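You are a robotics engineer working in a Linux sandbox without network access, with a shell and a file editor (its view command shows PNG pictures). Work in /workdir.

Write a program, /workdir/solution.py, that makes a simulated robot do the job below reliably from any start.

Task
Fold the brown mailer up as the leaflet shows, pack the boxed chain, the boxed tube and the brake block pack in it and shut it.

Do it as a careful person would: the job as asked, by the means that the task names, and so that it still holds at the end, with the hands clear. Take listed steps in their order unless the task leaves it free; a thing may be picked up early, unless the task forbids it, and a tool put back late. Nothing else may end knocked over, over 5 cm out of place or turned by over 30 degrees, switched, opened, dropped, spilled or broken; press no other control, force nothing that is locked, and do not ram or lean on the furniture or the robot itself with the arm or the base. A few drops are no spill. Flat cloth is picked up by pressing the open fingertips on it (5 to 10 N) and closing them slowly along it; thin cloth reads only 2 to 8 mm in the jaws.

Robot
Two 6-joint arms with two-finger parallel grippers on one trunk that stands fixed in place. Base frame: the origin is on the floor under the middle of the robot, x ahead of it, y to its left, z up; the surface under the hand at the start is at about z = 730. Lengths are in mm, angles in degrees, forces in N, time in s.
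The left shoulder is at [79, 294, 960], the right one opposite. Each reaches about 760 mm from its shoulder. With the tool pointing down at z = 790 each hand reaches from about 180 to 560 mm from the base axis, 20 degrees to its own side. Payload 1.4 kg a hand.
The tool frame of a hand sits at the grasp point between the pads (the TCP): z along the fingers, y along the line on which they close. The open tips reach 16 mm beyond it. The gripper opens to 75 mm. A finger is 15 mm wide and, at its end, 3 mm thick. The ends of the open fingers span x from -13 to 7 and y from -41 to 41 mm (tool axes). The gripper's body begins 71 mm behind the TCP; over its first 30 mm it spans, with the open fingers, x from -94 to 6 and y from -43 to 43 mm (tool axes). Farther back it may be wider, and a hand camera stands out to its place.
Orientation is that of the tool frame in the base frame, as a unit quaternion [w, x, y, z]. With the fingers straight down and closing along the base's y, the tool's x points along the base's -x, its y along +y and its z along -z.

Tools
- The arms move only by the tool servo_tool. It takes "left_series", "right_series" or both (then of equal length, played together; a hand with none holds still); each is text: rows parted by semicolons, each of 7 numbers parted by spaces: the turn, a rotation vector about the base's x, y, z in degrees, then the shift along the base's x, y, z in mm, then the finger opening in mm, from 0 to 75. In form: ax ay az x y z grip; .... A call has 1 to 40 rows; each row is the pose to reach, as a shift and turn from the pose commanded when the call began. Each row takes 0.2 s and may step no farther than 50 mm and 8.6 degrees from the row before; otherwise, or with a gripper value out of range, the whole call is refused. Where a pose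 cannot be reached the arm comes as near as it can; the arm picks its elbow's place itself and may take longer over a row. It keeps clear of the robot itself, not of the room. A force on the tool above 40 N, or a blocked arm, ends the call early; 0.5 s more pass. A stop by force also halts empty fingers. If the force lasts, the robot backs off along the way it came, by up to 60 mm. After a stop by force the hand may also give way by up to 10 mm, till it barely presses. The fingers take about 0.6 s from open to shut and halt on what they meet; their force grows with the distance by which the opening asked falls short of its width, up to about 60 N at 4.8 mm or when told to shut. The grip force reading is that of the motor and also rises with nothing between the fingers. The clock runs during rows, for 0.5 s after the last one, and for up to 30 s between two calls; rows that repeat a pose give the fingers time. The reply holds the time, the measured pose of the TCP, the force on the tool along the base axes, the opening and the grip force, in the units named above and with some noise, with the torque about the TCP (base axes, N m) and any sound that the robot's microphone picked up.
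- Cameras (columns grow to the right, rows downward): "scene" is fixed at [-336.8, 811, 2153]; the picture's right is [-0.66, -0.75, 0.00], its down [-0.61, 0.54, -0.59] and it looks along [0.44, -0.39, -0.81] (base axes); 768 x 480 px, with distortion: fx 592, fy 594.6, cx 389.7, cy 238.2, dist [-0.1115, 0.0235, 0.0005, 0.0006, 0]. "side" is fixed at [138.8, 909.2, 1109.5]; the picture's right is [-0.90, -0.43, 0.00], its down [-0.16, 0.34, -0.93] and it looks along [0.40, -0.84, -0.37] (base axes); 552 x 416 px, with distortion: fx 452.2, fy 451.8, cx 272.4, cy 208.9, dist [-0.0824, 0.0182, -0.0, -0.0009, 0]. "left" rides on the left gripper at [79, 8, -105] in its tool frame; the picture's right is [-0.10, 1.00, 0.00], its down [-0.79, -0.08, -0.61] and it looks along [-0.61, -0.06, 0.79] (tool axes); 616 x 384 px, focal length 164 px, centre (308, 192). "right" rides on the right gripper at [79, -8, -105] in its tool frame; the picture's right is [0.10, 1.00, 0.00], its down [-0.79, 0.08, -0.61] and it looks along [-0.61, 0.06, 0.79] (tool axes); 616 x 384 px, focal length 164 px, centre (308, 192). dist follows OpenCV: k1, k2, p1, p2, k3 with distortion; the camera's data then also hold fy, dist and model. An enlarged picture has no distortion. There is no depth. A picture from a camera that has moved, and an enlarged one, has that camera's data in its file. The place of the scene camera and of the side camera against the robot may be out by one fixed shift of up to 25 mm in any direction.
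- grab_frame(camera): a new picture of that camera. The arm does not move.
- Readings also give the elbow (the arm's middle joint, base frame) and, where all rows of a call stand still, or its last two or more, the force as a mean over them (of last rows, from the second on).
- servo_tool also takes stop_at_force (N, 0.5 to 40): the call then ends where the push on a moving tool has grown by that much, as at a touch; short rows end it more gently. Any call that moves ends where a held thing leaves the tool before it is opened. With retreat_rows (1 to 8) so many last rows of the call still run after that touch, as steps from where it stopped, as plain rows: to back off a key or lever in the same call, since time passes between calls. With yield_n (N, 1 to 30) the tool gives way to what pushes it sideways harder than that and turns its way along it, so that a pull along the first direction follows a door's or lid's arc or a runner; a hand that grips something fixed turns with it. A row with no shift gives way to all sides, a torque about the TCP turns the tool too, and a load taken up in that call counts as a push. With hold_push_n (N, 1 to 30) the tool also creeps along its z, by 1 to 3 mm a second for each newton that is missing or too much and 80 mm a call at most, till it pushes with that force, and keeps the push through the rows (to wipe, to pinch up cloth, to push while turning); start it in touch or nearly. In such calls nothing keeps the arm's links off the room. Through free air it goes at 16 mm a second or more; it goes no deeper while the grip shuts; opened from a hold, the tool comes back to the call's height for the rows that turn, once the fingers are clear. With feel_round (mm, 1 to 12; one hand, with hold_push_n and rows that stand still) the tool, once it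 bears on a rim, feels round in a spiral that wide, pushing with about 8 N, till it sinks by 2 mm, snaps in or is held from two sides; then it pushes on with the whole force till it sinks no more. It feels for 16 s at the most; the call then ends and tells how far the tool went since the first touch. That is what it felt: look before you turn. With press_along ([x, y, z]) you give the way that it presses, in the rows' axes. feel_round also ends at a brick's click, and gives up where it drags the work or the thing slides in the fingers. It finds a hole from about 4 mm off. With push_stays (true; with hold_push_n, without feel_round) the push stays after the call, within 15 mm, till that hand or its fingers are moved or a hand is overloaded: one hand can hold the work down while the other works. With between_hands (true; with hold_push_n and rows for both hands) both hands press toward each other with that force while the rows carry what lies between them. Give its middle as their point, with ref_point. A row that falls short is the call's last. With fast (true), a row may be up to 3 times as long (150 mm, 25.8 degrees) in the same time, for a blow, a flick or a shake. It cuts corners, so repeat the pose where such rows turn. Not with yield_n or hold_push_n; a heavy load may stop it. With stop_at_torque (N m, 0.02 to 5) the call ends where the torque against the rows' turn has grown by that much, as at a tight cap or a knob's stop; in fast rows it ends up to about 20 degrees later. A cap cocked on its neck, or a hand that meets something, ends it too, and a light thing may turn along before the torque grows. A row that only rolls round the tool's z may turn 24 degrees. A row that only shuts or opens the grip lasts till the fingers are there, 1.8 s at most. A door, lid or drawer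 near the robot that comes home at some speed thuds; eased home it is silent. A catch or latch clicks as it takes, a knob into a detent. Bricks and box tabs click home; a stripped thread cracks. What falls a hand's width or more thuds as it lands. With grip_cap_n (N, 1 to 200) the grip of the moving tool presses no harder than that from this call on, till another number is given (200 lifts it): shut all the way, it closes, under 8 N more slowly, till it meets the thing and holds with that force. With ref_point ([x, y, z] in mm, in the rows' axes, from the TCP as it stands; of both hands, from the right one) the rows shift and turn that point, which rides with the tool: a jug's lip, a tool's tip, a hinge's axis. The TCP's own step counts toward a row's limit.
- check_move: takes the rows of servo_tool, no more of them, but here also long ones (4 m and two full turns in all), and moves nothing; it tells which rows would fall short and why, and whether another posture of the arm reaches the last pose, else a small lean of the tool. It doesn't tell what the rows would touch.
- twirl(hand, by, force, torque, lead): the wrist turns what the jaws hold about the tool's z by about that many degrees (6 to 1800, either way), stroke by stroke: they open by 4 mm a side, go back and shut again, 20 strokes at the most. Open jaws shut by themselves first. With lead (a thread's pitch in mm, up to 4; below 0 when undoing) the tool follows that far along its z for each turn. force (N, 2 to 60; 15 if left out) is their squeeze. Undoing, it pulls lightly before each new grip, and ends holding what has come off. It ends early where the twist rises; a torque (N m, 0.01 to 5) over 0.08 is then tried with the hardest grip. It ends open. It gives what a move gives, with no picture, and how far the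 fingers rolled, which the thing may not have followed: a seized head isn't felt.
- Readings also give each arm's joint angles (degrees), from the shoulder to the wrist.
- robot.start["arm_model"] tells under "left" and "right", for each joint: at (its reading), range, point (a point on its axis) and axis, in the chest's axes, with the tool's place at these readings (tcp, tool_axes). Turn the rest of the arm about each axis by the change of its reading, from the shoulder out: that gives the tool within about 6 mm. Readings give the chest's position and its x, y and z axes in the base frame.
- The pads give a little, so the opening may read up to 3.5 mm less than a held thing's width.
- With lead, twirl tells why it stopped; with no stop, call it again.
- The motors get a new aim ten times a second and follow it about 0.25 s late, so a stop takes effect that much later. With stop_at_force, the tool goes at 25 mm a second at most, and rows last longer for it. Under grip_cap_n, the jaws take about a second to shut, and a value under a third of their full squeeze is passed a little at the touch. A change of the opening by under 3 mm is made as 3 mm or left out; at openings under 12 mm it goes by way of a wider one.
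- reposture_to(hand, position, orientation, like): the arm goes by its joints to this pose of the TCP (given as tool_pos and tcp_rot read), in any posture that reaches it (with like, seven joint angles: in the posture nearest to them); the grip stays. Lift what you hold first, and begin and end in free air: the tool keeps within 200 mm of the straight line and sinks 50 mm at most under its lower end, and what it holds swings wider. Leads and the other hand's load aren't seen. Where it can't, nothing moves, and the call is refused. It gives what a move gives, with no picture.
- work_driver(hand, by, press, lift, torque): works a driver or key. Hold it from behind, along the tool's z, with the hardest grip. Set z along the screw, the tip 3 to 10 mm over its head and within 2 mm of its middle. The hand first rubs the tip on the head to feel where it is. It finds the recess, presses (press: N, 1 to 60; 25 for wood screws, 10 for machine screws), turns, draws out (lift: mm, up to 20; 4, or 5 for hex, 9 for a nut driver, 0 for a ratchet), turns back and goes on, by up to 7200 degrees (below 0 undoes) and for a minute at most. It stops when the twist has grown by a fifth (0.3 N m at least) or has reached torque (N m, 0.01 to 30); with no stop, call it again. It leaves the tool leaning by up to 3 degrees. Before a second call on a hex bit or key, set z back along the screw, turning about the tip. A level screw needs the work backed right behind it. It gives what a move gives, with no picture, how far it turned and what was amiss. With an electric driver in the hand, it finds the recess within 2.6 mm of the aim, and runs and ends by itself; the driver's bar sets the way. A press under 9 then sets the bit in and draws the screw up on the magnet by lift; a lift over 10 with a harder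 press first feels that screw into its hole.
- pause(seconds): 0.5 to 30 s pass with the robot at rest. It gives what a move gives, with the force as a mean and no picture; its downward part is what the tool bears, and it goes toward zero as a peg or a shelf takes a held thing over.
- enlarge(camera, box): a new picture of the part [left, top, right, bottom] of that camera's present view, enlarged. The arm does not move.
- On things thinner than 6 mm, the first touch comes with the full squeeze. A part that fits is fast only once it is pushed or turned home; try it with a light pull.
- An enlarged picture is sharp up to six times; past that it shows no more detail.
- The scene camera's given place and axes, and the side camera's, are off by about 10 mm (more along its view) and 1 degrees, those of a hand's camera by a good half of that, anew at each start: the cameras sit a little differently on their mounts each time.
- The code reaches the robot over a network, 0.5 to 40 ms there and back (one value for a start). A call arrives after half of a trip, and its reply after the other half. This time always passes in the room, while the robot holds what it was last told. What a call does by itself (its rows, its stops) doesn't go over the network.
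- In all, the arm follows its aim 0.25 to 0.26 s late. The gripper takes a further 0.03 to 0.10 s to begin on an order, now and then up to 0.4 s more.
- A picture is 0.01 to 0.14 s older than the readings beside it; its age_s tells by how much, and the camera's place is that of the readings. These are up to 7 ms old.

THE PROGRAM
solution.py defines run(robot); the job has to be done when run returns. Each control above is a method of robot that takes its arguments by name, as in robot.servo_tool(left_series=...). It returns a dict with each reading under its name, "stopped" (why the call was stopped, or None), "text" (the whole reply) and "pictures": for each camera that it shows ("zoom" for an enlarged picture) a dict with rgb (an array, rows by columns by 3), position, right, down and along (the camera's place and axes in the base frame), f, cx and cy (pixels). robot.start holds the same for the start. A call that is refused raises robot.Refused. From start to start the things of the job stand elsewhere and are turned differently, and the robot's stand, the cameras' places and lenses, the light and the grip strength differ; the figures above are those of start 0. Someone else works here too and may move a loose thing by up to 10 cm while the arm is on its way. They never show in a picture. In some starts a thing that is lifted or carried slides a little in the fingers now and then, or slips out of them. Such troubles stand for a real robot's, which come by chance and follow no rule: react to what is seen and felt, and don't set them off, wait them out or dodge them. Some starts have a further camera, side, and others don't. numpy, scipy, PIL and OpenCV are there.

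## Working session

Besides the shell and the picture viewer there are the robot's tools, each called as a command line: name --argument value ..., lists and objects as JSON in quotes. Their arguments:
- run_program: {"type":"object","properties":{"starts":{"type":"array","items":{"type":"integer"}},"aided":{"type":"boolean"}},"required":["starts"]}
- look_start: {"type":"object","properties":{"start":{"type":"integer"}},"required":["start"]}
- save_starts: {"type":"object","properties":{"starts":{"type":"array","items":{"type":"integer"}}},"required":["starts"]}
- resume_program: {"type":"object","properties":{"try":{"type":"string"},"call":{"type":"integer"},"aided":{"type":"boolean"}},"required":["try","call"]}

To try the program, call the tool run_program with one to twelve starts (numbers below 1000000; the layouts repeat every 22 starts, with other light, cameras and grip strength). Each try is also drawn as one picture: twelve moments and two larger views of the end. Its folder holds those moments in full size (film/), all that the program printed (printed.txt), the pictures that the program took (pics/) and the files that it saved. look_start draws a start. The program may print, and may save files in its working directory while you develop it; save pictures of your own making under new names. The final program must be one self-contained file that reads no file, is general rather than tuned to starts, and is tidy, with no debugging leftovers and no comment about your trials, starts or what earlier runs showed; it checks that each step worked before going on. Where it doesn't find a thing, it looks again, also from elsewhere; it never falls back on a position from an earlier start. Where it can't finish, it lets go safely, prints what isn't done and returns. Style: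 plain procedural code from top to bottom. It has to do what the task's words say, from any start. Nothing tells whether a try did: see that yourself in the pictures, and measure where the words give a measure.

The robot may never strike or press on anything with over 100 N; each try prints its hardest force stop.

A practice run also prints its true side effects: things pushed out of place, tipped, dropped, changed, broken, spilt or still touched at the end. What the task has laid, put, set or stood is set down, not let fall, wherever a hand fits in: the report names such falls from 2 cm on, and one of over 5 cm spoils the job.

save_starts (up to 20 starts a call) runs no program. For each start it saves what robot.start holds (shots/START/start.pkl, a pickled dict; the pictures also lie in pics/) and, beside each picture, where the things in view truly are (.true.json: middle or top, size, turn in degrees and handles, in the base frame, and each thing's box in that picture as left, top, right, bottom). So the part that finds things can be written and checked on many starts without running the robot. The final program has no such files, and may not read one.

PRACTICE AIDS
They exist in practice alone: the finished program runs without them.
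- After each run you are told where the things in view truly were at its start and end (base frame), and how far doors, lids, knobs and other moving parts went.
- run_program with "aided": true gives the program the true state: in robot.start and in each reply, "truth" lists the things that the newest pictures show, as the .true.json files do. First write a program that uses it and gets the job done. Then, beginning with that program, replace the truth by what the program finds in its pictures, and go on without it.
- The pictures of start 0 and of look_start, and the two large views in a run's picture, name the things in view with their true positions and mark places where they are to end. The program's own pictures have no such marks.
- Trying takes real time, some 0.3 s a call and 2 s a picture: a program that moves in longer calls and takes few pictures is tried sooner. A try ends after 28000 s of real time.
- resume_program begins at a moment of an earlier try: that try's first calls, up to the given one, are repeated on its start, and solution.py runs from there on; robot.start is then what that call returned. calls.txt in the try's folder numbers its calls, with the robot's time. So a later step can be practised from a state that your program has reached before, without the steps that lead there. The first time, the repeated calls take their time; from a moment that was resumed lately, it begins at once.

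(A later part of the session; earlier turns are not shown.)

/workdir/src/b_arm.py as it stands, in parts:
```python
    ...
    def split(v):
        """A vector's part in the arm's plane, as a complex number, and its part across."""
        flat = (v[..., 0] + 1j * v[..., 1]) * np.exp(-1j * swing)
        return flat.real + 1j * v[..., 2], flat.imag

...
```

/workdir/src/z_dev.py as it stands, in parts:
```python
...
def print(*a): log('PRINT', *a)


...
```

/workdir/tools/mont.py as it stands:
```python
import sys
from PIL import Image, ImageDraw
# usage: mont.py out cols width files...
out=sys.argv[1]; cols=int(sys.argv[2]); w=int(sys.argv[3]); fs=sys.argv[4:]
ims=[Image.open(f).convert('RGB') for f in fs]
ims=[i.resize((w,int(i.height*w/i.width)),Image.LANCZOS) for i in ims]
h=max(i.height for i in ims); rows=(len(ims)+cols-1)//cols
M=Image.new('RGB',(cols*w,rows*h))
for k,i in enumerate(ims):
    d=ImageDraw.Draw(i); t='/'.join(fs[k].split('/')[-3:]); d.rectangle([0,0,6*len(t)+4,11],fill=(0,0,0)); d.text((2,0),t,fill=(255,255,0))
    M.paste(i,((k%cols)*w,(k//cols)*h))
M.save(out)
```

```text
truly, parts that move: brown mailer right outer wall turns from 90 (shut) to 0 (open) degrees: -0 at the start, -0 to 90.4 on the way, 89.6 at the end; brown mailer back wall turns from 90 (shut) to 0 (open) degrees: -0 at the start, -0.3 to 91.3 on the way, 91.2 at the end; brown mailer right back ear turns from 90 (shut) to 0 (open) degrees: 0 at the start, 0 to 151.2 on the way, 89.5 at the end; brown mailer front wall turns from 90 (shut) to 0 (open) degrees: 0 at the start, 0 to 131.7 on the way, 89.2 at the end; brown mailer right wall top turns from 90 (shut) to 0 (open) degrees: 0 at the start, 0 to 99.6 on the way, 80.9 at the end; brown mailer right front ear turns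 from 90 (shut) to 0 (open) degrees: -0 at the start, -0.6 to 150.5 on the way, 89.5 at the end; brown mailer right inner wall turns from 90 (shut) to 0 (open) degrees: 0 at the start, 0 to 109.6 on the way, 98.3 at the end; brown mailer lid turns from 90 (shut) to 0 (open) degrees: -0 at the start, -8.4 to 91.1 on the way, 91.1 at the end
setback: stopped in row 3 (left hand): the force on the tool passed its limit at 40 N (the readings are from after the stop); the commanded pose is now the measured one

start 164: the program ran to its end; ended at 1257 s after 595 calls; force stops 0; side effects: none; picture: runs/116_start164/film.png
truly, at the start (base frame, mm): brown mailer middle [368.0, 15.0, 731.0], turned -74.0 degrees; boxed chain middle [553.0, -303.0, 749.0], turned 97.0 degrees; brown mailer inside top [372.0, 16.0, 733.0], turned -74.0 degrees; boxed tube middle [471.0, -312.0, 755.0], turned 94.0 degrees; brake block pack middle [628.0, -295.0, 748.0], turned 96.0 degrees; brown mailer front wall middle [282.0, -9.0, 731.0], turned to 0.0 degrees (shut 90.0, open 0.0); brown mailer left front ear middle [250.0, 108.0, 731.0], turned to -0.0 degrees (shut 90.0, open 0.0); brown mailer right inner wall middle [421.0, -173.0, 731.0], turned to 0.0 degrees (shut 90.0, open 0.0); brown mailer right front ear middle [316.0, -125.0, 731.0], turned to -0.0 degrees (shut 90.0, open 0.0); brown mailer left outer wall middle [333.0, 140.0, 731.0], turned to -0.0 degrees (shut 90.0, open 0.0); brown mailer right wall top middle [412.0, -141.0, 731.0], turned to 0.0 degrees (shut 90.0, open 0.0); bicycle spares board middle [551.0, -303.0, 734.0], turned 96.0 degrees; brown mailer left wall top middle [324.0, 172.0, 731.0], turned to 0.0 degrees (shut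 90.0, open 0.0); brown mailer right outer wall middle [403.0, -109.0, 731.0], turned to -0.0 degrees (shut 90.0, open 0.0); brown mailer back wall middle [454.0, 40.0, 731.0], turned to -0.0 degrees (shut 90.0, open 0.0); brown mailer left inner wall middle [315.0, 204.0, 731.0], turned to 0.0 degrees (shut 90.0, open 0.0)
truly, at the end (base frame, mm): brown mailer middle [437.0, 132.0, 731.0], turned -114.0 degrees; boxed chain middle [435.0, 138.0, 743.0], turned 158.0 degrees; brown mailer inside top [441.0, 131.0, 733.0], turned -114.0 degrees; boxed tube middle [412.0, 85.0, 749.0], turned -25.0 degrees; brake block pack middle [459.0, 193.0, 742.0], turned 158.0 degrees; brown mailer left front ear middle [446.0, 233.0, 761.0], turned to 89.5 degrees (shut 90.0, open 0.0); brown mailer left wall top middle [476.0, 219.0, 793.0], turned to 81.9 degrees (shut 90.0, open 0.0); brown mailer left outer wall middle [478.0, 222.0, 762.0], turned to 89.6 degrees (shut 90.0, open 0.0); brown mailer left lid wing middle [473.0, 211.0, 768.0], turned to 91.9 degrees (shut 90.0, open 0.0); brown mailer left inner wall middle [475.0, 216.0, 763.0], turned to 97.3 degrees (shut 90.0, open 0.0); brown mailer front wall middle [383.0, 157.0, 762.0], turned to 89.4 degrees (shut 90.0, open 0.0); brown mailer tuck flap middle [386.0, 156.0, 761.0], turned to 88.2 degrees (shut 90.0, open 0.0); brown mailer left back ear middle [506.0, 206.0, 760.0], turned to 89.5 degrees (shut 90.0, open 0.0); brown mailer lid middle [438.0, 132.0, 790.0], turned to 91.4 degrees (shut 90.0, open 0.0); bicycle spares board middle [551.0, -303.0, 734.0], turned 96.0 degrees; brown mailer back wall middle [491.0, 108.0, 762.0], turned to 90.9 degrees (shut 90.0, open 0.0)
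truly, parts that move: brown mailer front wall turns from 90 (shut) to 0 (open) degrees: 0 at the start, 0 to 127.8 on the way, 89.4 at the end; brown mailer left front ear turns from 90 (shut) to 0 (open) degrees: -0 at the start, -0.1 to 149.7 on the way, 89.5 at the end; brown mailer right inner wall turns from 90 (shut) to 0 (open) degrees: 0 at the start, 0 to 110 on the way, 98.5 at the end; brown mailer right front ear turns from 90 (shut) to 0 (open) degrees: -0 at the start, -0.5 to 152.6 on the way, 89.5 at the end; brown mailer left outer wall turns from 90 (shut) to 0 (open) degrees: -0 at the start, -0 to 90.4 on the way, 89.6 at the end; brown mailer right wall top turns from 90 (shut) to 0 (open) degrees: 0 at the start, 0 to 98.4 on the way, 80.7 at the end; brown mailer left wall top turns from 90 (shut) to 0 (open) degrees: 0 at the start, 0 to 99.4 on the way, 81.9 at the end; brown mailer right outer wall turns from 90 (shut) to 0 (open) degrees: -0 at the start, -0 to 90.4 on the way, 89.6 at the end
setback: the left hand does not reach [289. -83. 762.]
```

```bash
cd /workdir && ls runs/116_start154/pics/*.png | tail -12; sed -n 255,345p runs/116_start154/calls.txt | awk '{printf "%s:%s:%s ", $1,$2,substr($4,1,3)}'; python3 tools/mont.py /tmp/m.png 3 530 $(ls runs/116_start154/pics/*.png | tail -12)
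```

```text
runs/116_start154/pics/287_zoom.png
runs/116_start154/pics/294_zoom.png
runs/116_start154/pics/305_zoom.png
runs/116_start154/pics/316_zoom.png
runs/116_start154/pics/338_zoom.png
runs/116_start154/pics/368_zoom.png
runs/116_start154/pics/370_zoom.png
runs/116_start154/pics/372_zoom.png
runs/116_start154/pics/374_zoom.png
runs/116_start154/pics/376_zoom.png
runs/116_start154/pics/378_zoom.png
runs/116_start154/pics/380_zoom.png
255:562.3:ser 256:563.5:ser 257:564.4:ser 258:566.2:ser 259:567.0:ser 260:568.9:ser 261:571.9:ser 262:573.6:ser 263:573.7:enl 264:576.2:ser 265:577.1:ser 266:580.0:ser 267:582.4:ser 268:583.3:ser 269:584.5:ser 270:585.4:ser 271:586.4:ser 272:587.3:ser 273:589.1:ser 274:589.1:enl 275:591.9:ser 276:595.8:ser 277:600.4:ser 278:605.3:ser 279:606.2:ser 280:607.2:ser 281:608.5:ser 282:609.5:ser 283:611.4:ser 284:614.1:ser 285:615.0:ser 286:616.4:ser 287:617.3:ser 288:618.3:ser 289:619.6:ser 290:620.6:ser 291:622.4:ser 292:623.1:ser 293:624.3:ser 294:625.8:ser 295:625.8:enl 296:628.5:ser 297:632.5:ser 298:637.1:ser 299:641.9:ser 300:642.6:ser 301:644.4:ser 302:645.7:ser 303:646.7:ser 304:648.4:ser 305:649.4:ser 306:650.7:ser 307:651.7:ser 308:653.2:ser 309:654.2:ser 310:655.5:ser 311:656.5:ser 312:658.4:ser 313:660.0:ser 314:662.1:ser 315:663.1:ser 316:664.0:ser 317:665.2:ser 318:666.1:ser 319:667.1:ser 320:668.2:ser 321:672.4:ser 322:675.1:ser 323:675.2:enl 324:677.8:ser 325:677.8:enl 326:680.4:ser 327:680.4:enl 328:683.6:ser 329:683.7:enl 330:686.0:ser 331:686.1:enl 332:689.2:ser 333:689.2:enl 334:692.4:ser 335:692.4:enl 336:694.2:ser 337:695.4:ser 338:697.1:ser 339:698.1:ser 340:699.2:ser 341:701.0:ser 342:703.5:ser 343:704.7:ser 
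```

View /tmp/m.png

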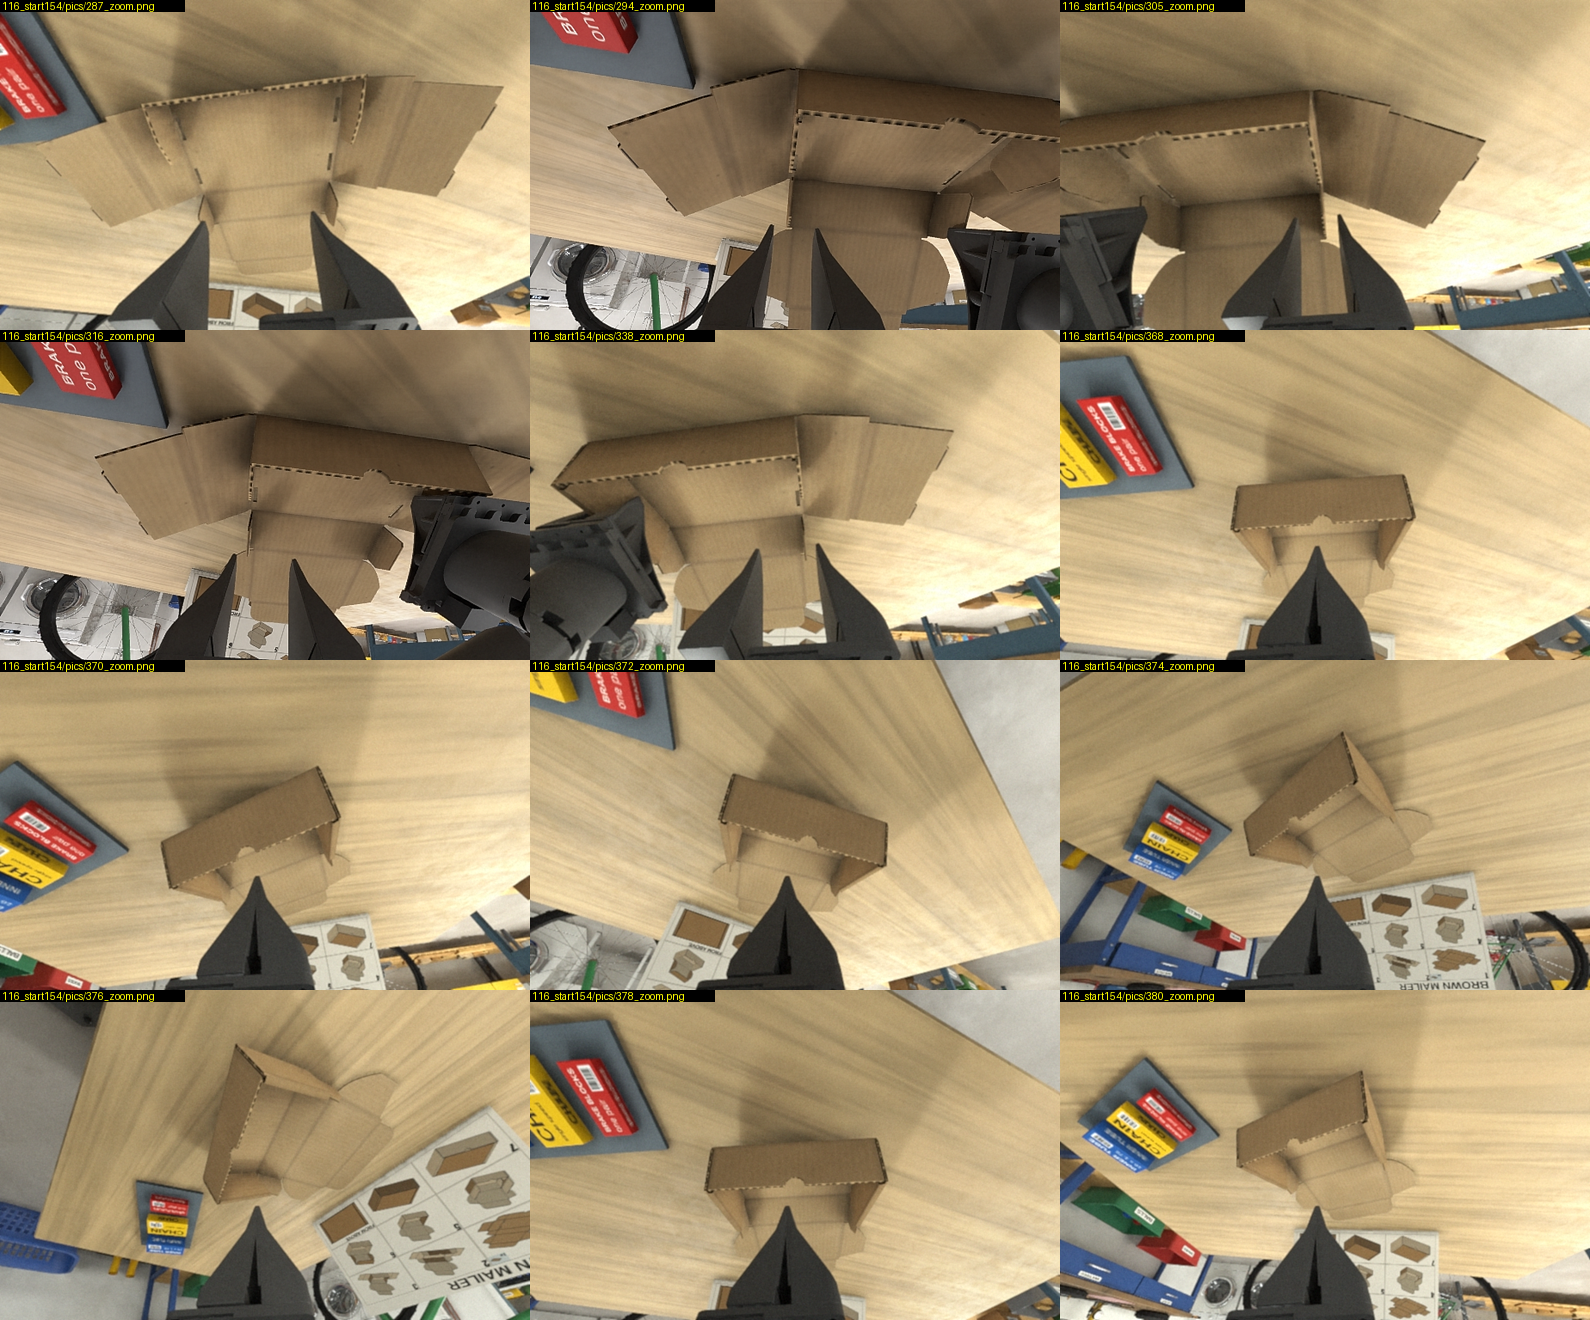

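View /workdir/runs/116_start154/film.png

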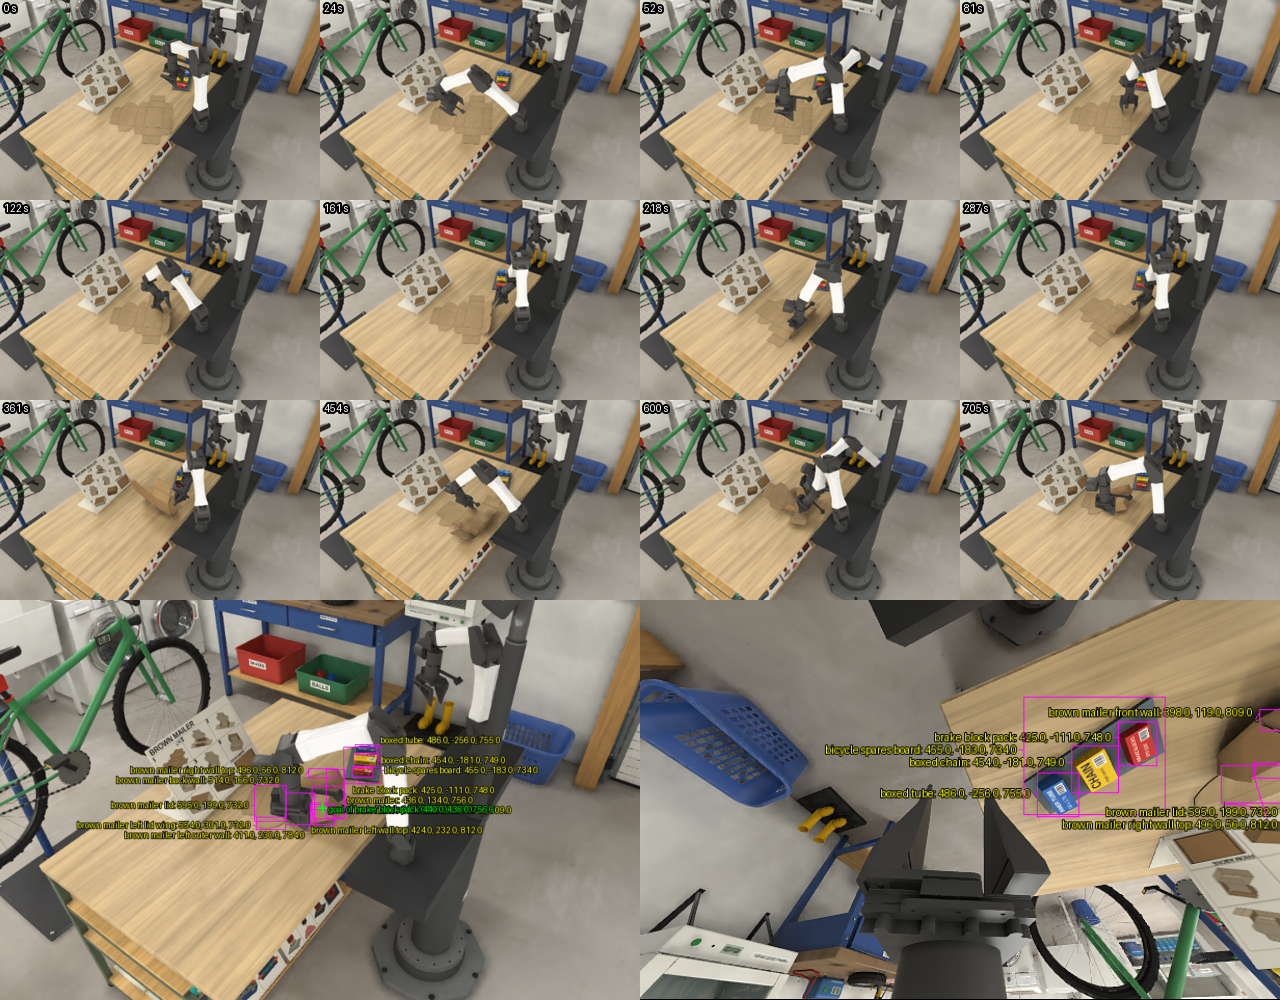

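```bash
cd /workdir && cat src/e_look.py; sed -n 236,256p runs/116_start154/calls.txt | awk '{printf "%s:%s:%s ", $1,$2,substr($4,1,3)}'
```

```text
# ---------------------------------------------------------------- looking round
MAP_X, MAP_Y = np.arange(150, 800, 5.0), np.arange(-150, 650, 5.0)
FROM_ABOVE = [(0, -10, 160, 10), (0, 0, 210, 20)]
AT_FRONT_EDGE = [(0, -100, 150, 15), (0, -70, 160, 12), (0, -40, 170, 10)]
FROM_FRONT = [(0, -45, 185, 5), (-20, -50, 180, 18, 0, -20), (20, -50, 200, 12, 0, 20)]
AT_LID = [(0, -35, 235, 16), (-15, -45, 225, 20, 0, -15)]
INTO_BOX = [(0, -20, 125, 22), (0, -5, 110, 28), (0, -30, 130, 30)]


def over(u, v, z, tilt=0.0, lean=0.0, roll=0.0):
    """A pose at the mailer with the camera toward its front, the hand tilted to the front and leaning to its right."""
    R = turn([0, 1, 0], lean) @ turn([1, 0, 0], tilt) @ turn(UP, roll) @ axes(-UP, [0, -1, 0])
    return box_frame() @ frame([u, v, z], R)


def facing(hand, point, distance, tilt=0.0, lean=0.0, roll=0.0):
    """A pose in reach whose camera looks at the point, from about this far and from the side of the arm's foot."""
    foot = S[hand]["chain"]["knots"][0]
    outward = unit((point - foot) * [1, 1, 0])
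    R = axes(UP, outward) @ turn([0, 1, 0], -tilt) @ turn([1, 0, 0], lean) @ turn(UP, roll) @ DOWN
    tip = point - R @ (vec(79, 0, -121) + distance * vec(-0.22, 0, 0.975))
    tip[2] = max(tip[2], TABLE + 85)
    easy = vec(*(foot + (310 + 2.5 * tilt) * outward)[:2], min(tip[2], TABLE + 230))
    poses = [frame(tip + k * (easy - tip), R) for k in np.linspace(0, 1, 21)]
    return poses[np.argmax(np.minimum(motors(hand, poses)[1], 12))]


def look(hand, views=FROM_ABOVE, folds=None, drift=(6, 6, 3)):
    """Find the mailer anew, and the given folds between their bounds, from the first view that shows them."""
    folds, grip = folds or {}, 0 if fold("back wall") > 45 else 75
    middle = apply(box_frame(), [0, 30, 20])
    for view in [*views, None, None, *views[:1], None]:
        T = over(*view) if view else facing(hand, middle, 380, np.random.uniform(5, 25), 0, np.random.uniform(-30, 30))
        if motors(hand, T)[1] < 2 or clearance([T], grip) < 10:
            continue
        travel(hand, T, 100, grip, rest=2)
        picture, before = photo(hand), box_frame()[:3, 3]
        loosen("box", drift)
        if not fit_mailer(picture, ~lines_of(folds), 108 if view else 144):
            continue
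        for name, bounds in folds.items():
            scan_fold(picture, name, *bounds)
        if np.linalg.norm(box_frame()[:3, 3] - before) < 35 and (not folds or fit_mailer(picture)):
            return picture
    raise RuntimeError("the mailer is not to be seen")


def glance(hand, T, grip):
    """Touch up the estimates from one view, on the way to the next hold."""
    if np.linalg.norm((aim(hand) - T)[:3, 3]) > 130:
        travel(hand, T, 150, grip, rest=2)
    else:
        move(hand, [T], grip=grip, rest=2)
    loosen("box", (4, 4, 2))
    picture = photo(hand)
    fit_mailer(picture, True, 36, 10)
    return picture


def calibrate(hand):
    """Learn an arm's errors from views of the flat blank."""
    fits = []
    for i, view in enumerate([(330, 15, 0, 0), (240, 0, 0, 0), (240, 5, 0, 80), (250, 5, 33, 0), (240, 5, 0, -80),
                              (250, 5, -33, 0), (260, 42, 0, 0), (240, 25, 0, 40), (230, 25, 0, -40)]):
        travel(hand, facing(hand, apply(box_frame(), [0, 30, 0]), *view), 85, 75, rest=2)
        fits.append(fit_mailer(photo(hand)))
        if i and not S[hand].get("tips seen"):
            S[hand]["tips seen"] = see_fingertips(hand)
    if sum(fits) < 5 or not S[hand]["tips seen"]:
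        raise RuntimeError(f"the {hand} camera does not show the blank and the fingers well")


def map_table(pictures):
    """Where the table's near edge runs, and how far each place on the table is from the things that stand on it."""
    grid = np.stack(np.meshgrid(MAP_X, MAP_Y, [TABLE], indexing="ij"), -1)[:, :, 0]
    foreign = np.zeros(grid.shape[:2], bool)
    for picture in pictures:
        brown, green = brown_parts(picture)[:160], picture["rgb"][:160, :, 1]
        brown &= green > 0.55 * np.median(green[brown])
        rest = cv2.morphologyEx((~brown).astype(np.float32), cv2.MORPH_OPEN, np.ones((3, 3)))
        foreign |= sample(rest, project(picture, camera(picture), grid)) > 0.5
    S["edge"] = np.median((foreign * MAP_X[:, None])[MAP_X < 420][:, (MAP_Y > 100) & (MAP_Y < 450)].max(0))
    foreign[MAP_X < S["edge"] + 25] = False
    foreign = cv2.morphologyEx(foreign.astype(np.uint8), cv2.MORPH_CLOSE, np.ones((1, 31))) > 0
    S["free"] = 5 * cv2.distanceTransform((~foreign).astype(np.uint8), cv2.DIST_L2, 5)


def free_space(points):
    """The least distance from these points to the things on the table."""
    i, j = (np.searchsorted(axis[:-1], np.asarray(points)[..., k]) for k, axis in enumerate((MAP_X, MAP_Y)))
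    return S["free"][i, j].min()


def survey():
    """Find the blank, learn both arms' errors from it, and map the table."""
    expect("box", [410, 150, -90], [100, 100, 50])
    park(RIGHT)
    pictures = []
    for x, tilt in ((290, -5), (400, 38)):
        travel(LEFT, frame([x, 190, TABLE + 240], turn([0, 1, 0], -tilt) @ DOWN), 190, 75, rest=2)
        pictures.append(photo(LEFT, [0, 0, 616, 384]))
    if not any(fit_mailer(picture, True, 252, 180) for picture in pictures):
        look(LEFT, [], drift=(100, 100, 50))
    calibrate(LEFT)
    park(LEFT)
    calibrate(RIGHT)
    park(RIGHT)
    map_table(pictures)
236:520.1:ser 237:522.5:ser 238:522.5:enl 239:527.2:ser 240:531.3:ser 241:531.4:enl 242:533.3:ser 243:533.3:enl 244:538.1:ser 245:541.4:ser 246:541.5:enl 247:545.3:ser 248:546.9:ser 249:547.8:ser 250:548.8:ser 251:555.1:ser 252:559.3:ser 253:559.3:enl 254:561.4:ser 255:562.3:ser 256:563.5:ser 
```

```bash
cd /workdir && cat src/z_dev.py; cat tools/build.py; ls exp tools
```

```text
# ---------------------------------------------------------------- dev helpers
import pickle, time, traceback, sys, warnings
from PIL import Image
warnings.simplefilter('ignore')
np.set_printoptions(precision=1, suppress=True, linewidth=200)
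DEV = dict(n=0, calls=[], truth={}, t0=time.time(), simt=0, base=0, said={}, merits=[], k=0, states={})
L, R = HANDS
ab = lambda k: ''.join(w[0] for w in k.split()).upper() if k != 'lid' else 'LID'
I_ = lambda a: ','.join(str(round(x)) for x in a)
ncall = lambda: DEV['base'] + len(DEV['calls'])


def log(*a, file='log.txt'):
    for name in {file, 'trace.txt'}:
        with open(name, "a") as f: f.write(f"[{ncall()} {DEV['simt']:.0f}s] " + ' '.join(map(str, a)) + '\n')


def print(*a): log('PRINT', *a)


def remember():
    DEV['states'][ncall()] = pickle.dumps((ncall(), {k: v for k, v in S.items() if k not in ('robot', 'free')}))


def where():
    names = [f.name for f in traceback.extract_stack() if f.filename.endswith('solution.py')]
    return '>'.join([n for n in names if n not in ('run', 'main', 'call', 'where', 'play', 'send', 'inj_send', 'inj_release', 'move', '<lambda>', 'work_fold', 'went_well', 'insist', 'fit_mailer', 'wrapped', '<genexpr>')][-2:])


def st(t, h=L, file='log.txt'):
    M = box_frame(); T = inv(M) @ pose(h); now = angles().split(); old = DEV['said']; key = lambda a: a.split('=')[0] if '=' in a else 'M'
    new = [a for a in now if old.get(key(a)) != a]; old.update({key(a): a for a in now})
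    log(t, h[0], '@' + I_(T[:3, 3]), 'z' + I_(np.degrees(np.arcsin(T[:2, 2]))), 'F' + I_(S[h]['force'] @ M[:3, :3]), f"w{S[h]['width']} g{S[h]['squeeze']:.0f}", *new, file=file)


class Spy:
    def __init__(self, robot):
        self.r = robot; self.start = robot.start; self.Refused = robot.Refused
        self.keep("start", {}, robot.start); DEV['calls'].clear()
        DEV['cams'] = dict(robot.start.get('pictures', {}))
    def keep(self, name, kw, r):
        for t in r.get("truth", []): DEV["truth"][t["name"].replace("brown mailer ", "")] = dict(t, call=len(DEV['calls']) + 1)
        DEV['simt'] = r.get('time', DEV['simt'])
        DEV['last'] = r
        DEV["calls"].append((name, kw, {k: v for k, v in r.items() if k not in ("pictures", "text")}))
        if r.get('stopped'): log('STOPPED', where(), r['stopped'])
        for k in r:
            if not (k.startswith(('left_', 'right_', 'chest')) or 'joints allow' in k or k in ('stopped', 'text', 'time', 'truth', 'pictures', 'taken', 'arm_model', 'stops so far') or k.startswith('stopped in')) and name not in ('check_move', 'enlarge', 'start', 'grab_frame'): log('NOTE', k, r[k])
    def __getattr__(self, name):
        def call(**kw):
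            remember()
            r = getattr(self.r, name)(**kw); self.keep(name, kw, r)
            if name in ('servo_tool', 'pause'):
                DEV['hand'] = R if 'right_series' in kw else L if 'left_series' in kw else DEV.get('hand', L)
                c = S['clicks']; note(r); S['clicks'] = c; st(where(), DEV['hand'], 'trace.txt')
            return r
        return call


def dev_proj(p, X):
    d = np.array(X) - p['position']
    x = d @ p['right'] / (d @ p['along']); y = d @ p['down'] / (d @ p['along'])
    k = p.get('dist', [0] * 5); r2 = x * x + y * y; s = 1 + k[0] * r2 + k[1] * r2 * r2
    return np.array([p['cx'] + p['f'] * x * s, p['cy'] + p.get('fy', p['f']) * y * s]), d @ p['along']


def snap(name, X=(0, 0, 40), half=150, cam='side'):
    if cam not in DEV['cams']:
        DEV['cams'][cam] = S['robot'].grab_frame(camera=cam)['pictures'][cam]
    p = DEV['cams'][cam]; c, d = dev_proj(p, apply(box_frame(), X)); H, W = p['rgb'].shape[:2]
    h = min(half * p['f'] / d, H / 2 - 1); w = h * W / H
    c = np.clip(c, [w, h], [W - w, H - h])
    z = S['robot'].enlarge(camera=cam, box=[int(c[0] - w), int(c[1] - h), int(c[0] + w), int(c[1] + h)])
    Image.fromarray(z['pictures']['zoom']['rgb']).save(f"s{DEV['n']:02d}_{name}.png"); DEV['n'] += 1


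def true_box():
    m = DEV['truth']['brown mailer']
    return frame([m['centre'][0], m['centre'][1], TABLE], turn(UP, m['yaw']))


def angles():
    n = len(DEV['calls']); m = DEV['truth'].get('brown mailer')
    if not m: return ''
    return f"M{m['centre'][0]:.0f},{m['centre'][1]:.0f},{m['yaw']:.0f}{',t%d' % m['tilt'] if m.get('tilt') else ''}{'' if m['call']>=n else '?'} " + ' '.join(f"{ab(k)}={t['now']:.0f}" for k, t in sorted(DEV['truth'].items()) if 'now' in t and t['call'] >= n and (abs(t['now']) > 1.5 or ab(k) in DEV['said']))


def dev_merit(p, im, x, w, m, inner=merit):
    v = inner(p, im, x, w, m); DEV['merits'].append(f'{m.sum():.0f}/{len(m)}:{v:.2f}'); return v
merit = dev_merit


def dev_fit(p, *a, inner=fit_mailer):
    x0, d0 = S['x'].copy(), S['doubt'].copy(); DEV['merits'].clear(); ok = inner(p, *a); T = DEV['truth']; n = len(DEV['calls'])
    if not p.get('kept'):
        p['kept'] = 1; q = dict(p, rgb=cv2.imencode('.png', p['rgb'])[1])
        pickle.dump(dict(p=q, x=x0, doubt=d0, truth=T, chain=S[p['hand']]['chain'], call=n, args=a), open(f"look{ncall():04d}.pkl", 'wb'))
    m = T.get('brown mailer'); err = S['x'][30:33] - ([*m['centre'][:2], m['yaw']] if m else 0); err[2] = (err[2] + 180) % 360 - 180
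    changed = [f"{ab(k)}={fold(k):.0f}" for k, v in zip(FOLDS, DEV.get('folds', np.zeros(16))) if abs(fold(k) - v) > 1.5]; DEV['folds'] = S['x'][33:49].copy()
    bad = [f"!{ab(k)}{fold(k):.0f}/{T[k]['now']:.0f}" for k in FOLDS if k in T and T[k]['call'] >= n - 1 and abs(T[k]['now'] - fold(k)) > 5]
    log('fit', where().replace('>dev_fit', ''), p['hand'][0], 'ok' if ok else 'FAILED', *DEV['merits'], ('err' if m else 'at') + I_(err), *changed, *bad)
    return ok
fit_mailer = dev_fit


def mark(name):
    log('MARK', name, 'real', round(time.time() - DEV['t0']), angles())
    pickle.dump((ncall(), {k: v for k, v in S.items() if k != 'robot'}), open(f'mark_{name}.pkl', 'wb'))


def resume(robot):
    import base64, zlib
    n, state = pickle.loads(zlib.decompress(base64.b64decode(RESUME)))
    S.clear(); S.update(state); upgrade(); S['robot'] = robot; DEV['base'] = n; c = S['clicks']; note(robot.start); S['clicks'] = c


def overlay(picture, x=None):
    x = S['x'] if x is None else x
    im = picture['rgb'].astype(np.float32); im = np.clip(im * 150 / np.median(im[:200, :, 0]), 0, 255).astype(np.uint8)
    C = camera(picture, x); X = line_points(x, LINE_ENDS); hid = hidden(X.mean(1), C[:3, 3], panel_frames(x))
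    for p in project(picture, C, X)[~hid]:
        if abs(p).max() > 3000: continue
        a, b = p[0] * .75 + p[1] * .25, p[0] * .25 + p[1] * .75
        cv2.line(im, tuple((a * 16).round().astype(int).tolist()), tuple((b * 16).round().astype(int).tolist()), (0, 255, 255), 1, cv2.LINE_AA, 4)
    return im


def main(robot):
    resume(robot) if RESUME_AT else begin(robot)
    for name in STAGES.split(','):
        globals()[name](); mark(name)
        if name == 'survey':
            log('edge', S['edge'], S['x'][:15], S['x'][15:30]); Image.fromarray(np.clip(S['free'][::-1, ::-1] * 3, 0, 255).astype(np.uint8)).save('map.png')


def run(robot):
    spy = Spy(robot)
    try:
        main(spy)
    except Exception:
        log('FAIL ' + ' | '.join(l.strip() for l in traceback.format_exc().splitlines()[5:] if not set(l) <= set(' ~^') and 'File' not in l)[-400:])
    finally:
        pickle.dump(DEV['calls'], open('calls.pkl', 'wb'))
        remember(); pickle.dump((DEV['states'], S.get('free')), open('states.pkl', 'wb'))
        log('real time', round(time.time() - DEV['t0']))


def handsnap(hand, name, box=(231, 125, 385, 221)):
    Image.fromarray(photo(hand, list(box))['rgb'][::-1, ::-1]).save(f"s{DEV['n']:02d}_{name}.png"); DEV['n'] += 1


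def dev_spot(p, name, inner=spot_carton):
    ok = inner(p, name); t = DEV['truth'].get(name); n = len(DEV['calls'])
    if 'robot' in S and hasattr(S['robot'], 'keep'):
        if not p.get('kept'):
            p['kept'] = 1; pickle.dump(dict(p=dict(p, rgb=cv2.imencode('.png', p['rgb'])[1]), x=S['x'], doubt=S['doubt'], truth=DEV['truth'], chain=S[R]['chain'], call=n), open(f"look{ncall():04d}.pkl", 'wb'))
        txt = ''
        if ok:
            T = S[name][0]; txt = ('in' + I_(in_mailer(name).mean(0)[:2]) if inside(name) else 'at' + I_(T[:3, 3])) + (' SIDE' if S[name][1][2] > S[name][1][1] else '')
            if t and t['call'] >= n - 1:
                txt += ' err' + I_(corners(*S[name]).mean(0) - t['centre']) + f",{(rotvec(T[:3, :3])[2] - t['yaw'] + 90) % 180 - 90:.0f}"
                if inside(name): txt += ' true' + I_(apply(inv(true_box()), t['centre'])[:2])
        log('spot', name.split()[-1], txt if ok else 'FAILED')
    return ok
spot_carton = dev_spot


def after():
    park(L); wait(5); log('END', angles())


def upgrade():
    S.setdefault('tipped', False)
    for h in HANDS:
        c = S[h]['chain']; c["twist"] = [frame(p) @ np.pad(np.cross(np.eye(3), unit(a)), (0, 1)) @ frame(-p) for p, a in zip(c["point"], c["axis"])]
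import sys,glob,base64,zlib,pickle
parts=sorted(glob.glob('/workdir/src/*.py'))+[a for a in sys.argv[1:] if a.endswith('.py')]
txt='\n\n'.join(open(p).read() for p in parts)
res=None
for a in sys.argv[1:]:
    if '=' in a: txt+='\n'+a+'\n'
    elif ':' in a:
        run,name=a.split(':'); run,_,st=run.partition('_'); d=glob.glob(f'/workdir/runs/{int(run):03d}_start{st or "*"}')[0]
        if name.isdigit():
            states,free=pickle.load(open(f'{d}/states.pkl','rb')); n,s=pickle.loads(states[int(name)]); s['free']=free; b=pickle.dumps((n,s))
        else: b=open(f'{d}/mark_{name}.pkl','rb').read()
        res=name
        txt+='\nRESUME=%r\n'%base64.b64encode(zlib.compress(b))
        print('resume',d.split('/')[-1],pickle.loads(b)[0])
    elif not a.endswith('.py'): txt+='\nSTAGES=%r\n'%a
txt+='\nRESUME_AT=%r\n'%res
open('/workdir/solution.py','w').write(txt)
compile(txt,'solution.py','exec')
exp:
common.py
e10.py
e11.py
e12.py
e13.py
e14.py
e15.py
e16.py
e17.py
e18.py
e19.py
e20.py
e21.py
e22.py
e23.py
e24.py
e25.py
e26.py
e27.py
e28.py
e29.py
e30.py
e31.py
e32.py
e33.py
e34.py
e35.py
e36.py
e37.py
e38.py
e39.py
e40.py
f1.py
f2.py
inj.py
inj2.py
inj3.py
p1.py
t1.py
x1.py

tools:
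build.py
bw.py
c1.py
c2.py
cl.py
d1.py
dry.py
drylib.py
ed.py
ev.py
f1.py
f2.py
f3.py
f4.py
final.py
g.sh
g1.py
g2.py
g3.py
g4.py
g5.py
gap.py
geo.py
j.py
l.sh
last.sh
lay.py
ld.py
ld2.py
lib.py
model.py
mont.py
o.py
o2.py
o3.py
pin.py
rect.py
rl.py
show.py
st.py
t1.py
t10.py
t2.py
t3.py
t4.py
t5.py
t6.py
t7.py
t8.py
t9.py
tr.sh
w1.py
w2.py
```

```bash
cd /workdir && cat > solution.py <<'E'
def run(robot):
    r = robot.start
    print({k: r[k] for k in r if k.split("_")[-1] in ("pos", "rot", "force", "width")})
    seen = {}
    for cam in ("right", "left", "scene"):
        r = robot.grab_frame(camera=cam)
        seen.update({t["name"][13:]: (t.get("now"), t.get("tilt")) for t in r.get("truth", []) if "mailer" in t["name"]})
    robot.enlarge(camera="scene", box=[340, 190, 500, 290])
    print(seen)
E
```

```text
(no output)
```

resume_program --try "116_start154" --call 250 --aided true

```text
start 154: the program ran to its end; ended at 549 s after 4 calls; force stops 0; side effects: spares mailer left back ear is still touched; picture: runs/117_start154/film.png
truly, at the start (base frame, mm): brown mailer middle [407.0, 270.0, 731.0], turned -61.0 degrees; boxed chain middle [454.0, -181.0, 749.0], turned -156.0 degrees; brown mailer inside top [410.0, 272.0, 733.0], turned -61.0 degrees; boxed tube middle [486.0, -256.0, 755.0], turned -159.0 degrees; brake block pack middle [425.0, -111.0, 748.0], turned -157.0 degrees; brown mailer front wall middle [329.0, 226.0, 731.0], turned to 0.0 degrees (shut 90.0, open 0.0); brown mailer right front ear middle [389.0, 121.0, 731.0], turned to -0.0 degrees (shut 90.0, open 0.0); brown mailer left front ear middle [271.0, 333.0, 731.0], turned to -0.0 degrees (shut 90.0, open 0.0); brown mailer right outer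 wall middle [470.0, 157.0, 731.0], turned to -0.0 degrees (shut 90.0, open 0.0); brown mailer right wall top middle [486.0, 127.0, 731.0], turned to 0.0 degrees (shut 90.0, open 0.0); brown mailer right inner wall middle [502.0, 98.0, 731.0], turned to 0.0 degrees (shut 90.0, open 0.0); brown mailer left outer wall middle [344.0, 382.0, 731.0], turned to -0.0 degrees (shut 90.0, open 0.0); brown mailer back wall middle [485.0, 313.0, 731.0], turned to -0.0 degrees (shut 90.0, open 0.0); brown mailer left wall top middle [328.0, 412.0, 731.0], turned to 0.0 degrees (shut 90.0, open 0.0); brown mailer right back ear middle [543.0, 207.0, 731.0], turned to 0.0 degrees (shut 90.0, open 0.0); brown mailer left inner wall middle [311.0, 441.0, 731.0], turned to 0.0 degrees (shut 90.0, open 0.0)
truly, at the end (base frame, mm): brown mailer middle [430.0, 130.0, 732.0], turned -66.0 degrees; boxed chain middle [454.0, -181.0, 749.0], turned -156.0 degrees; brown mailer inside top [433.0, 132.0, 733.0], turned -66.0 degrees; boxed tube middle [486.0, -256.0, 755.0], turned -159.0 degrees; brake block pack middle [425.0, -111.0, 748.0], turned -157.0 degrees; brown mailer left back ear middle [471.0, 253.0, 758.0], turned to 89.9 degrees (shut 90.0, open 0.0); brown mailer left lid wing middle [547.0, 303.0, 732.0], turned to 1.3 degrees (shut 90.0, open 0.0); brown mailer back wall middle [511.0, 167.0, 732.0], turned to -0.0 degrees (shut 90.0, open 0.0); brown mailer left outer wall middle [379.0, 243.0, 748.0], turned to 32.1 degrees (shut 90.0, open 0.0); brown mailer left wall top middle [367.0, 269.0, 766.0], turned to 1.0 degrees (shut 90.0, open 0.0); brown mailer lid middle [592.0, 203.0, 732.0], turned to 0.3 degrees (shut 90.0, open 0.0); brown mailer left inner wall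 middle [356.0, 295.0, 784.0], turned to 0.9 degrees (shut 90.0, open 0.0); brown mailer left front ear middle [355.0, 201.0, 765.0], turned to 87.8 degrees (shut 90.0, open 0.0); brown mailer tuck flap middle [668.0, 237.0, 732.0], turned to 0.0 degrees (shut 90.0, open 0.0); brown mailer right back ear middle [549.0, 80.0, 758.0], turned to 92.1 degrees (shut 90.0, open 0.0); brown mailer front wall middle [370.0, 103.0, 761.0], turned to 78.5 degrees (shut 90.0, open 0.0)
truly, parts that move: brown mailer front wall turns from 90 (shut) to 0 (open) degrees: 0 at the start, 0 to 131.7 on the way, 78.5 at the end; brown mailer right front ear turns from 90 (shut) to 0 (open) degrees: -0 at the start, -0 to 149.4 on the way, 88.5 at the end; brown mailer left front ear turns from 90 (shut) to 0 (open) degrees: -0 at the start, -0.6 to 148.3 on the way, 87.8 at the end; brown mailer right outer wall turns from 90 (shut) to 0 (open) degrees: -0 at the start, -0 to 63.1 on the way, 31.3 at the end; brown mailer right wall top turns from 90 (shut) to 0 (open) degrees: 0 at the start, 0 to 0.8 on the way, 0.7 at the end; brown mailer right inner wall turns from 90 (shut) to 0 (open) degrees: 0 at the start, 0 to 0.6 on the way, 0.6 at the end; brown mailer left outer wall turns from 90 (shut) to 0 (open) degrees: -0 at the start, -0 to 63.6 on the way, 32.1 at the end; brown mailer back wall turns from 90 (shut) to 0 (open) degrees: -0 at the start, -0.1 to 5 on the way, -0 at the end
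{'left_tool_pos': [486.8, 257.8, 782.5], 'left_tcp_rot': [-0.095, -0.198, 0.976, 0.0], 'left_force': [0.8, 0.7, 2.1], 'left_width': 2.0, 'left_grasp_force': 59.8, 'right_tool_pos': [286.1, -415.1, 943.9], 'right_tcp_rot': [0.008, 0.256, 0.967, -0.002], 'right_force': [4.4, -1.5, 0.8], 'right_width': 75.0, 'right_grasp_force': 0.1}
{'': (None, 0), 'inside': (None, None), 'left back ear': (89.9, None), 'left lid wing': (1.3, None), 'back wall': (-0.0, None), 'left outer wall': (32.1, None), 'left wall top': (1.0, None), 'lid': (0.3, None), 'left inner wall': (0.9, None), 'left front ear': (87.8, None), 'tuck flap': (0.0, None), 'right back ear': (92.1, None), 'front wall': (78.5, None)}
```

resume_program --try "116_start154" --call 256 --aided true

```text
start 154: the program ran to its end; ended at 564 s after 4 calls; force stops 0; side effects: spares mailer right back ear is still touched; spares mailer left back ear is still touched; picture: runs/118_start154/film.png
truly, at the start (base frame, mm): brown mailer middle [407.0, 270.0, 731.0], turned -61.0 degrees; boxed chain middle [454.0, -181.0, 749.0], turned -156.0 degrees; brown mailer inside top [410.0, 272.0, 733.0], turned -61.0 degrees; boxed tube middle [486.0, -256.0, 755.0], turned -159.0 degrees; brake block pack middle [425.0, -111.0, 748.0], turned -157.0 degrees; brown mailer front wall middle [329.0, 226.0, 731.0], turned to 0.0 degrees (shut 90.0, open 0.0); brown mailer right front ear middle [389.0, 121.0, 731.0], turned to -0.0 degrees (shut 90.0, open 0.0); brown mailer left front ear middle [271.0, 333.0, 731.0], turned to -0.0 degrees (shut 90.0, open 0.0); brown mailer right outer wall middle [470.0, 157.0, 731.0], turned to -0.0 degrees (shut 90.0, open 0.0); brown mailer right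 wall top middle [486.0, 127.0, 731.0], turned to 0.0 degrees (shut 90.0, open 0.0); brown mailer right inner wall middle [502.0, 98.0, 731.0], turned to 0.0 degrees (shut 90.0, open 0.0); brown mailer left outer wall middle [344.0, 382.0, 731.0], turned to -0.0 degrees (shut 90.0, open 0.0); brown mailer back wall middle [485.0, 313.0, 731.0], turned to -0.0 degrees (shut 90.0, open 0.0); brown mailer left wall top middle [328.0, 412.0, 731.0], turned to 0.0 degrees (shut 90.0, open 0.0); brown mailer right back ear middle [543.0, 207.0, 731.0], turned to 0.0 degrees (shut 90.0, open 0.0); brown mailer left inner wall middle [311.0, 441.0, 731.0], turned to 0.0 degrees (shut 90.0, open 0.0)
truly, at the end (base frame, mm): brown mailer middle [430.0, 128.0, 732.0], turned -64.0 degrees; boxed chain middle [454.0, -181.0, 749.0], turned -156.0 degrees; brown mailer inside top [434.0, 130.0, 733.0], turned -64.0 degrees; boxed tube middle [486.0, -256.0, 755.0], turned -159.0 degrees; brake block pack middle [425.0, -111.0, 748.0], turned -157.0 degrees; brown mailer left back ear middle [437.0, 237.0, 770.0], turned to 89.7 degrees (shut 90.0, open 0.0); brown mailer right back ear middle [519.0, 65.0, 770.0], turned to 89.7 degrees (shut 90.0, open 0.0); brown mailer right outer wall middle [484.0, 16.0, 747.0], turned to 31.1 degrees (shut 90.0, open 0.0); brown mailer right front ear middle [436.0, 25.0, 765.0], turned to 88.5 degrees (shut 90.0, open 0.0); brown mailer right wall top middle [496.0, -11.0, 765.0], turned to 0.7 degrees (shut 90.0, open 0.0); brown mailer left outer wall middle [376.0, 240.0, 748.0], turned to 31.9 degrees (shut 90.0, open 0.0); brown mailer left wall top middle [364.0, 266.0, 766.0], turned to 1.0 degrees (shut 90.0, open 0.0); brown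 mailer left front ear middle [353.0, 198.0, 765.0], turned to 87.8 degrees (shut 90.0, open 0.0); brown mailer right inner wall middle [509.0, -36.0, 783.0], turned to 0.6 degrees (shut 90.0, open 0.0); brown mailer left lid wing middle [495.0, 281.0, 831.0], turned to 1.3 degrees (shut 90.0, open 0.0); brown mailer left inner wall middle [352.0, 291.0, 784.0], turned to 0.9 degrees (shut 90.0, open 0.0)
truly, parts that move: brown mailer front wall turns from 90 (shut) to 0 (open) degrees: 0 at the start, 0 to 78.5 on the way, 78.3 at the end; brown mailer right front ear turns from 90 (shut) to 0 (open) degrees: -0 at the start, -0 to 88.5 on the way, 88.5 at the end; brown mailer left front ear turns from 90 (shut) to 0 (open) degrees: -0 at the start, -0 to 87.8 on the way, 87.8 at the end; brown mailer right outer wall turns from 90 (shut) to 0 (open) degrees: -0 at the start, -0 to 31.1 on the way, 31.1 at the end; brown mailer right wall top turns from 90 (shut) to 0 (open) degrees: 0 at the start, 0 to 0.7 on the way, 0.7 at the end; brown mailer right inner wall turns from 90 (shut) to 0 (open) degrees: 0 at the start, 0 to 0.6 on the way, 0.6 at the end; brown mailer left outer wall turns from 90 (shut) to 0 (open) degrees: -0 at the start, -0 to 32.1 on the way, 31.9 at the end; brown mailer back wall turns from 90 (shut) to 0 (open) degrees: -0 at the start, -0 to 56.3 on the way, 56.3 at the end
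{'left_tool_pos': [423.4, 228.1, 804.5], 'left_tcp_rot': [0.509, -0.201, 0.828, 0.117], 'left_force': [-4.0, 0.4, 11.8], 'left_width': 2.0, 'left_grasp_force': 59.8, 'right_tool_pos': [488.8, 53.8, 795.1], 'right_tcp_rot': [0.286, -0.18, 0.938, 0.076], 'right_force': [1.9, 1.9, 1.1], 'right_width': 2.0, 'right_grasp_force': 59.7}
{'': (None, 0), 'inside': (None, None), 'left back ear': (89.7, None), 'right back ear': (89.7, None), 'right outer wall': (31.1, None), 'right front ear': (88.5, None), 'right wall top': (0.7, None), 'left outer wall': (31.9, None), 'left wall top': (1.0, None), 'left front ear': (87.8, None), 'right inner wall': (0.6, None), 'left lid wing': (1.3, None), 'left inner wall': (0.9, None)}
```

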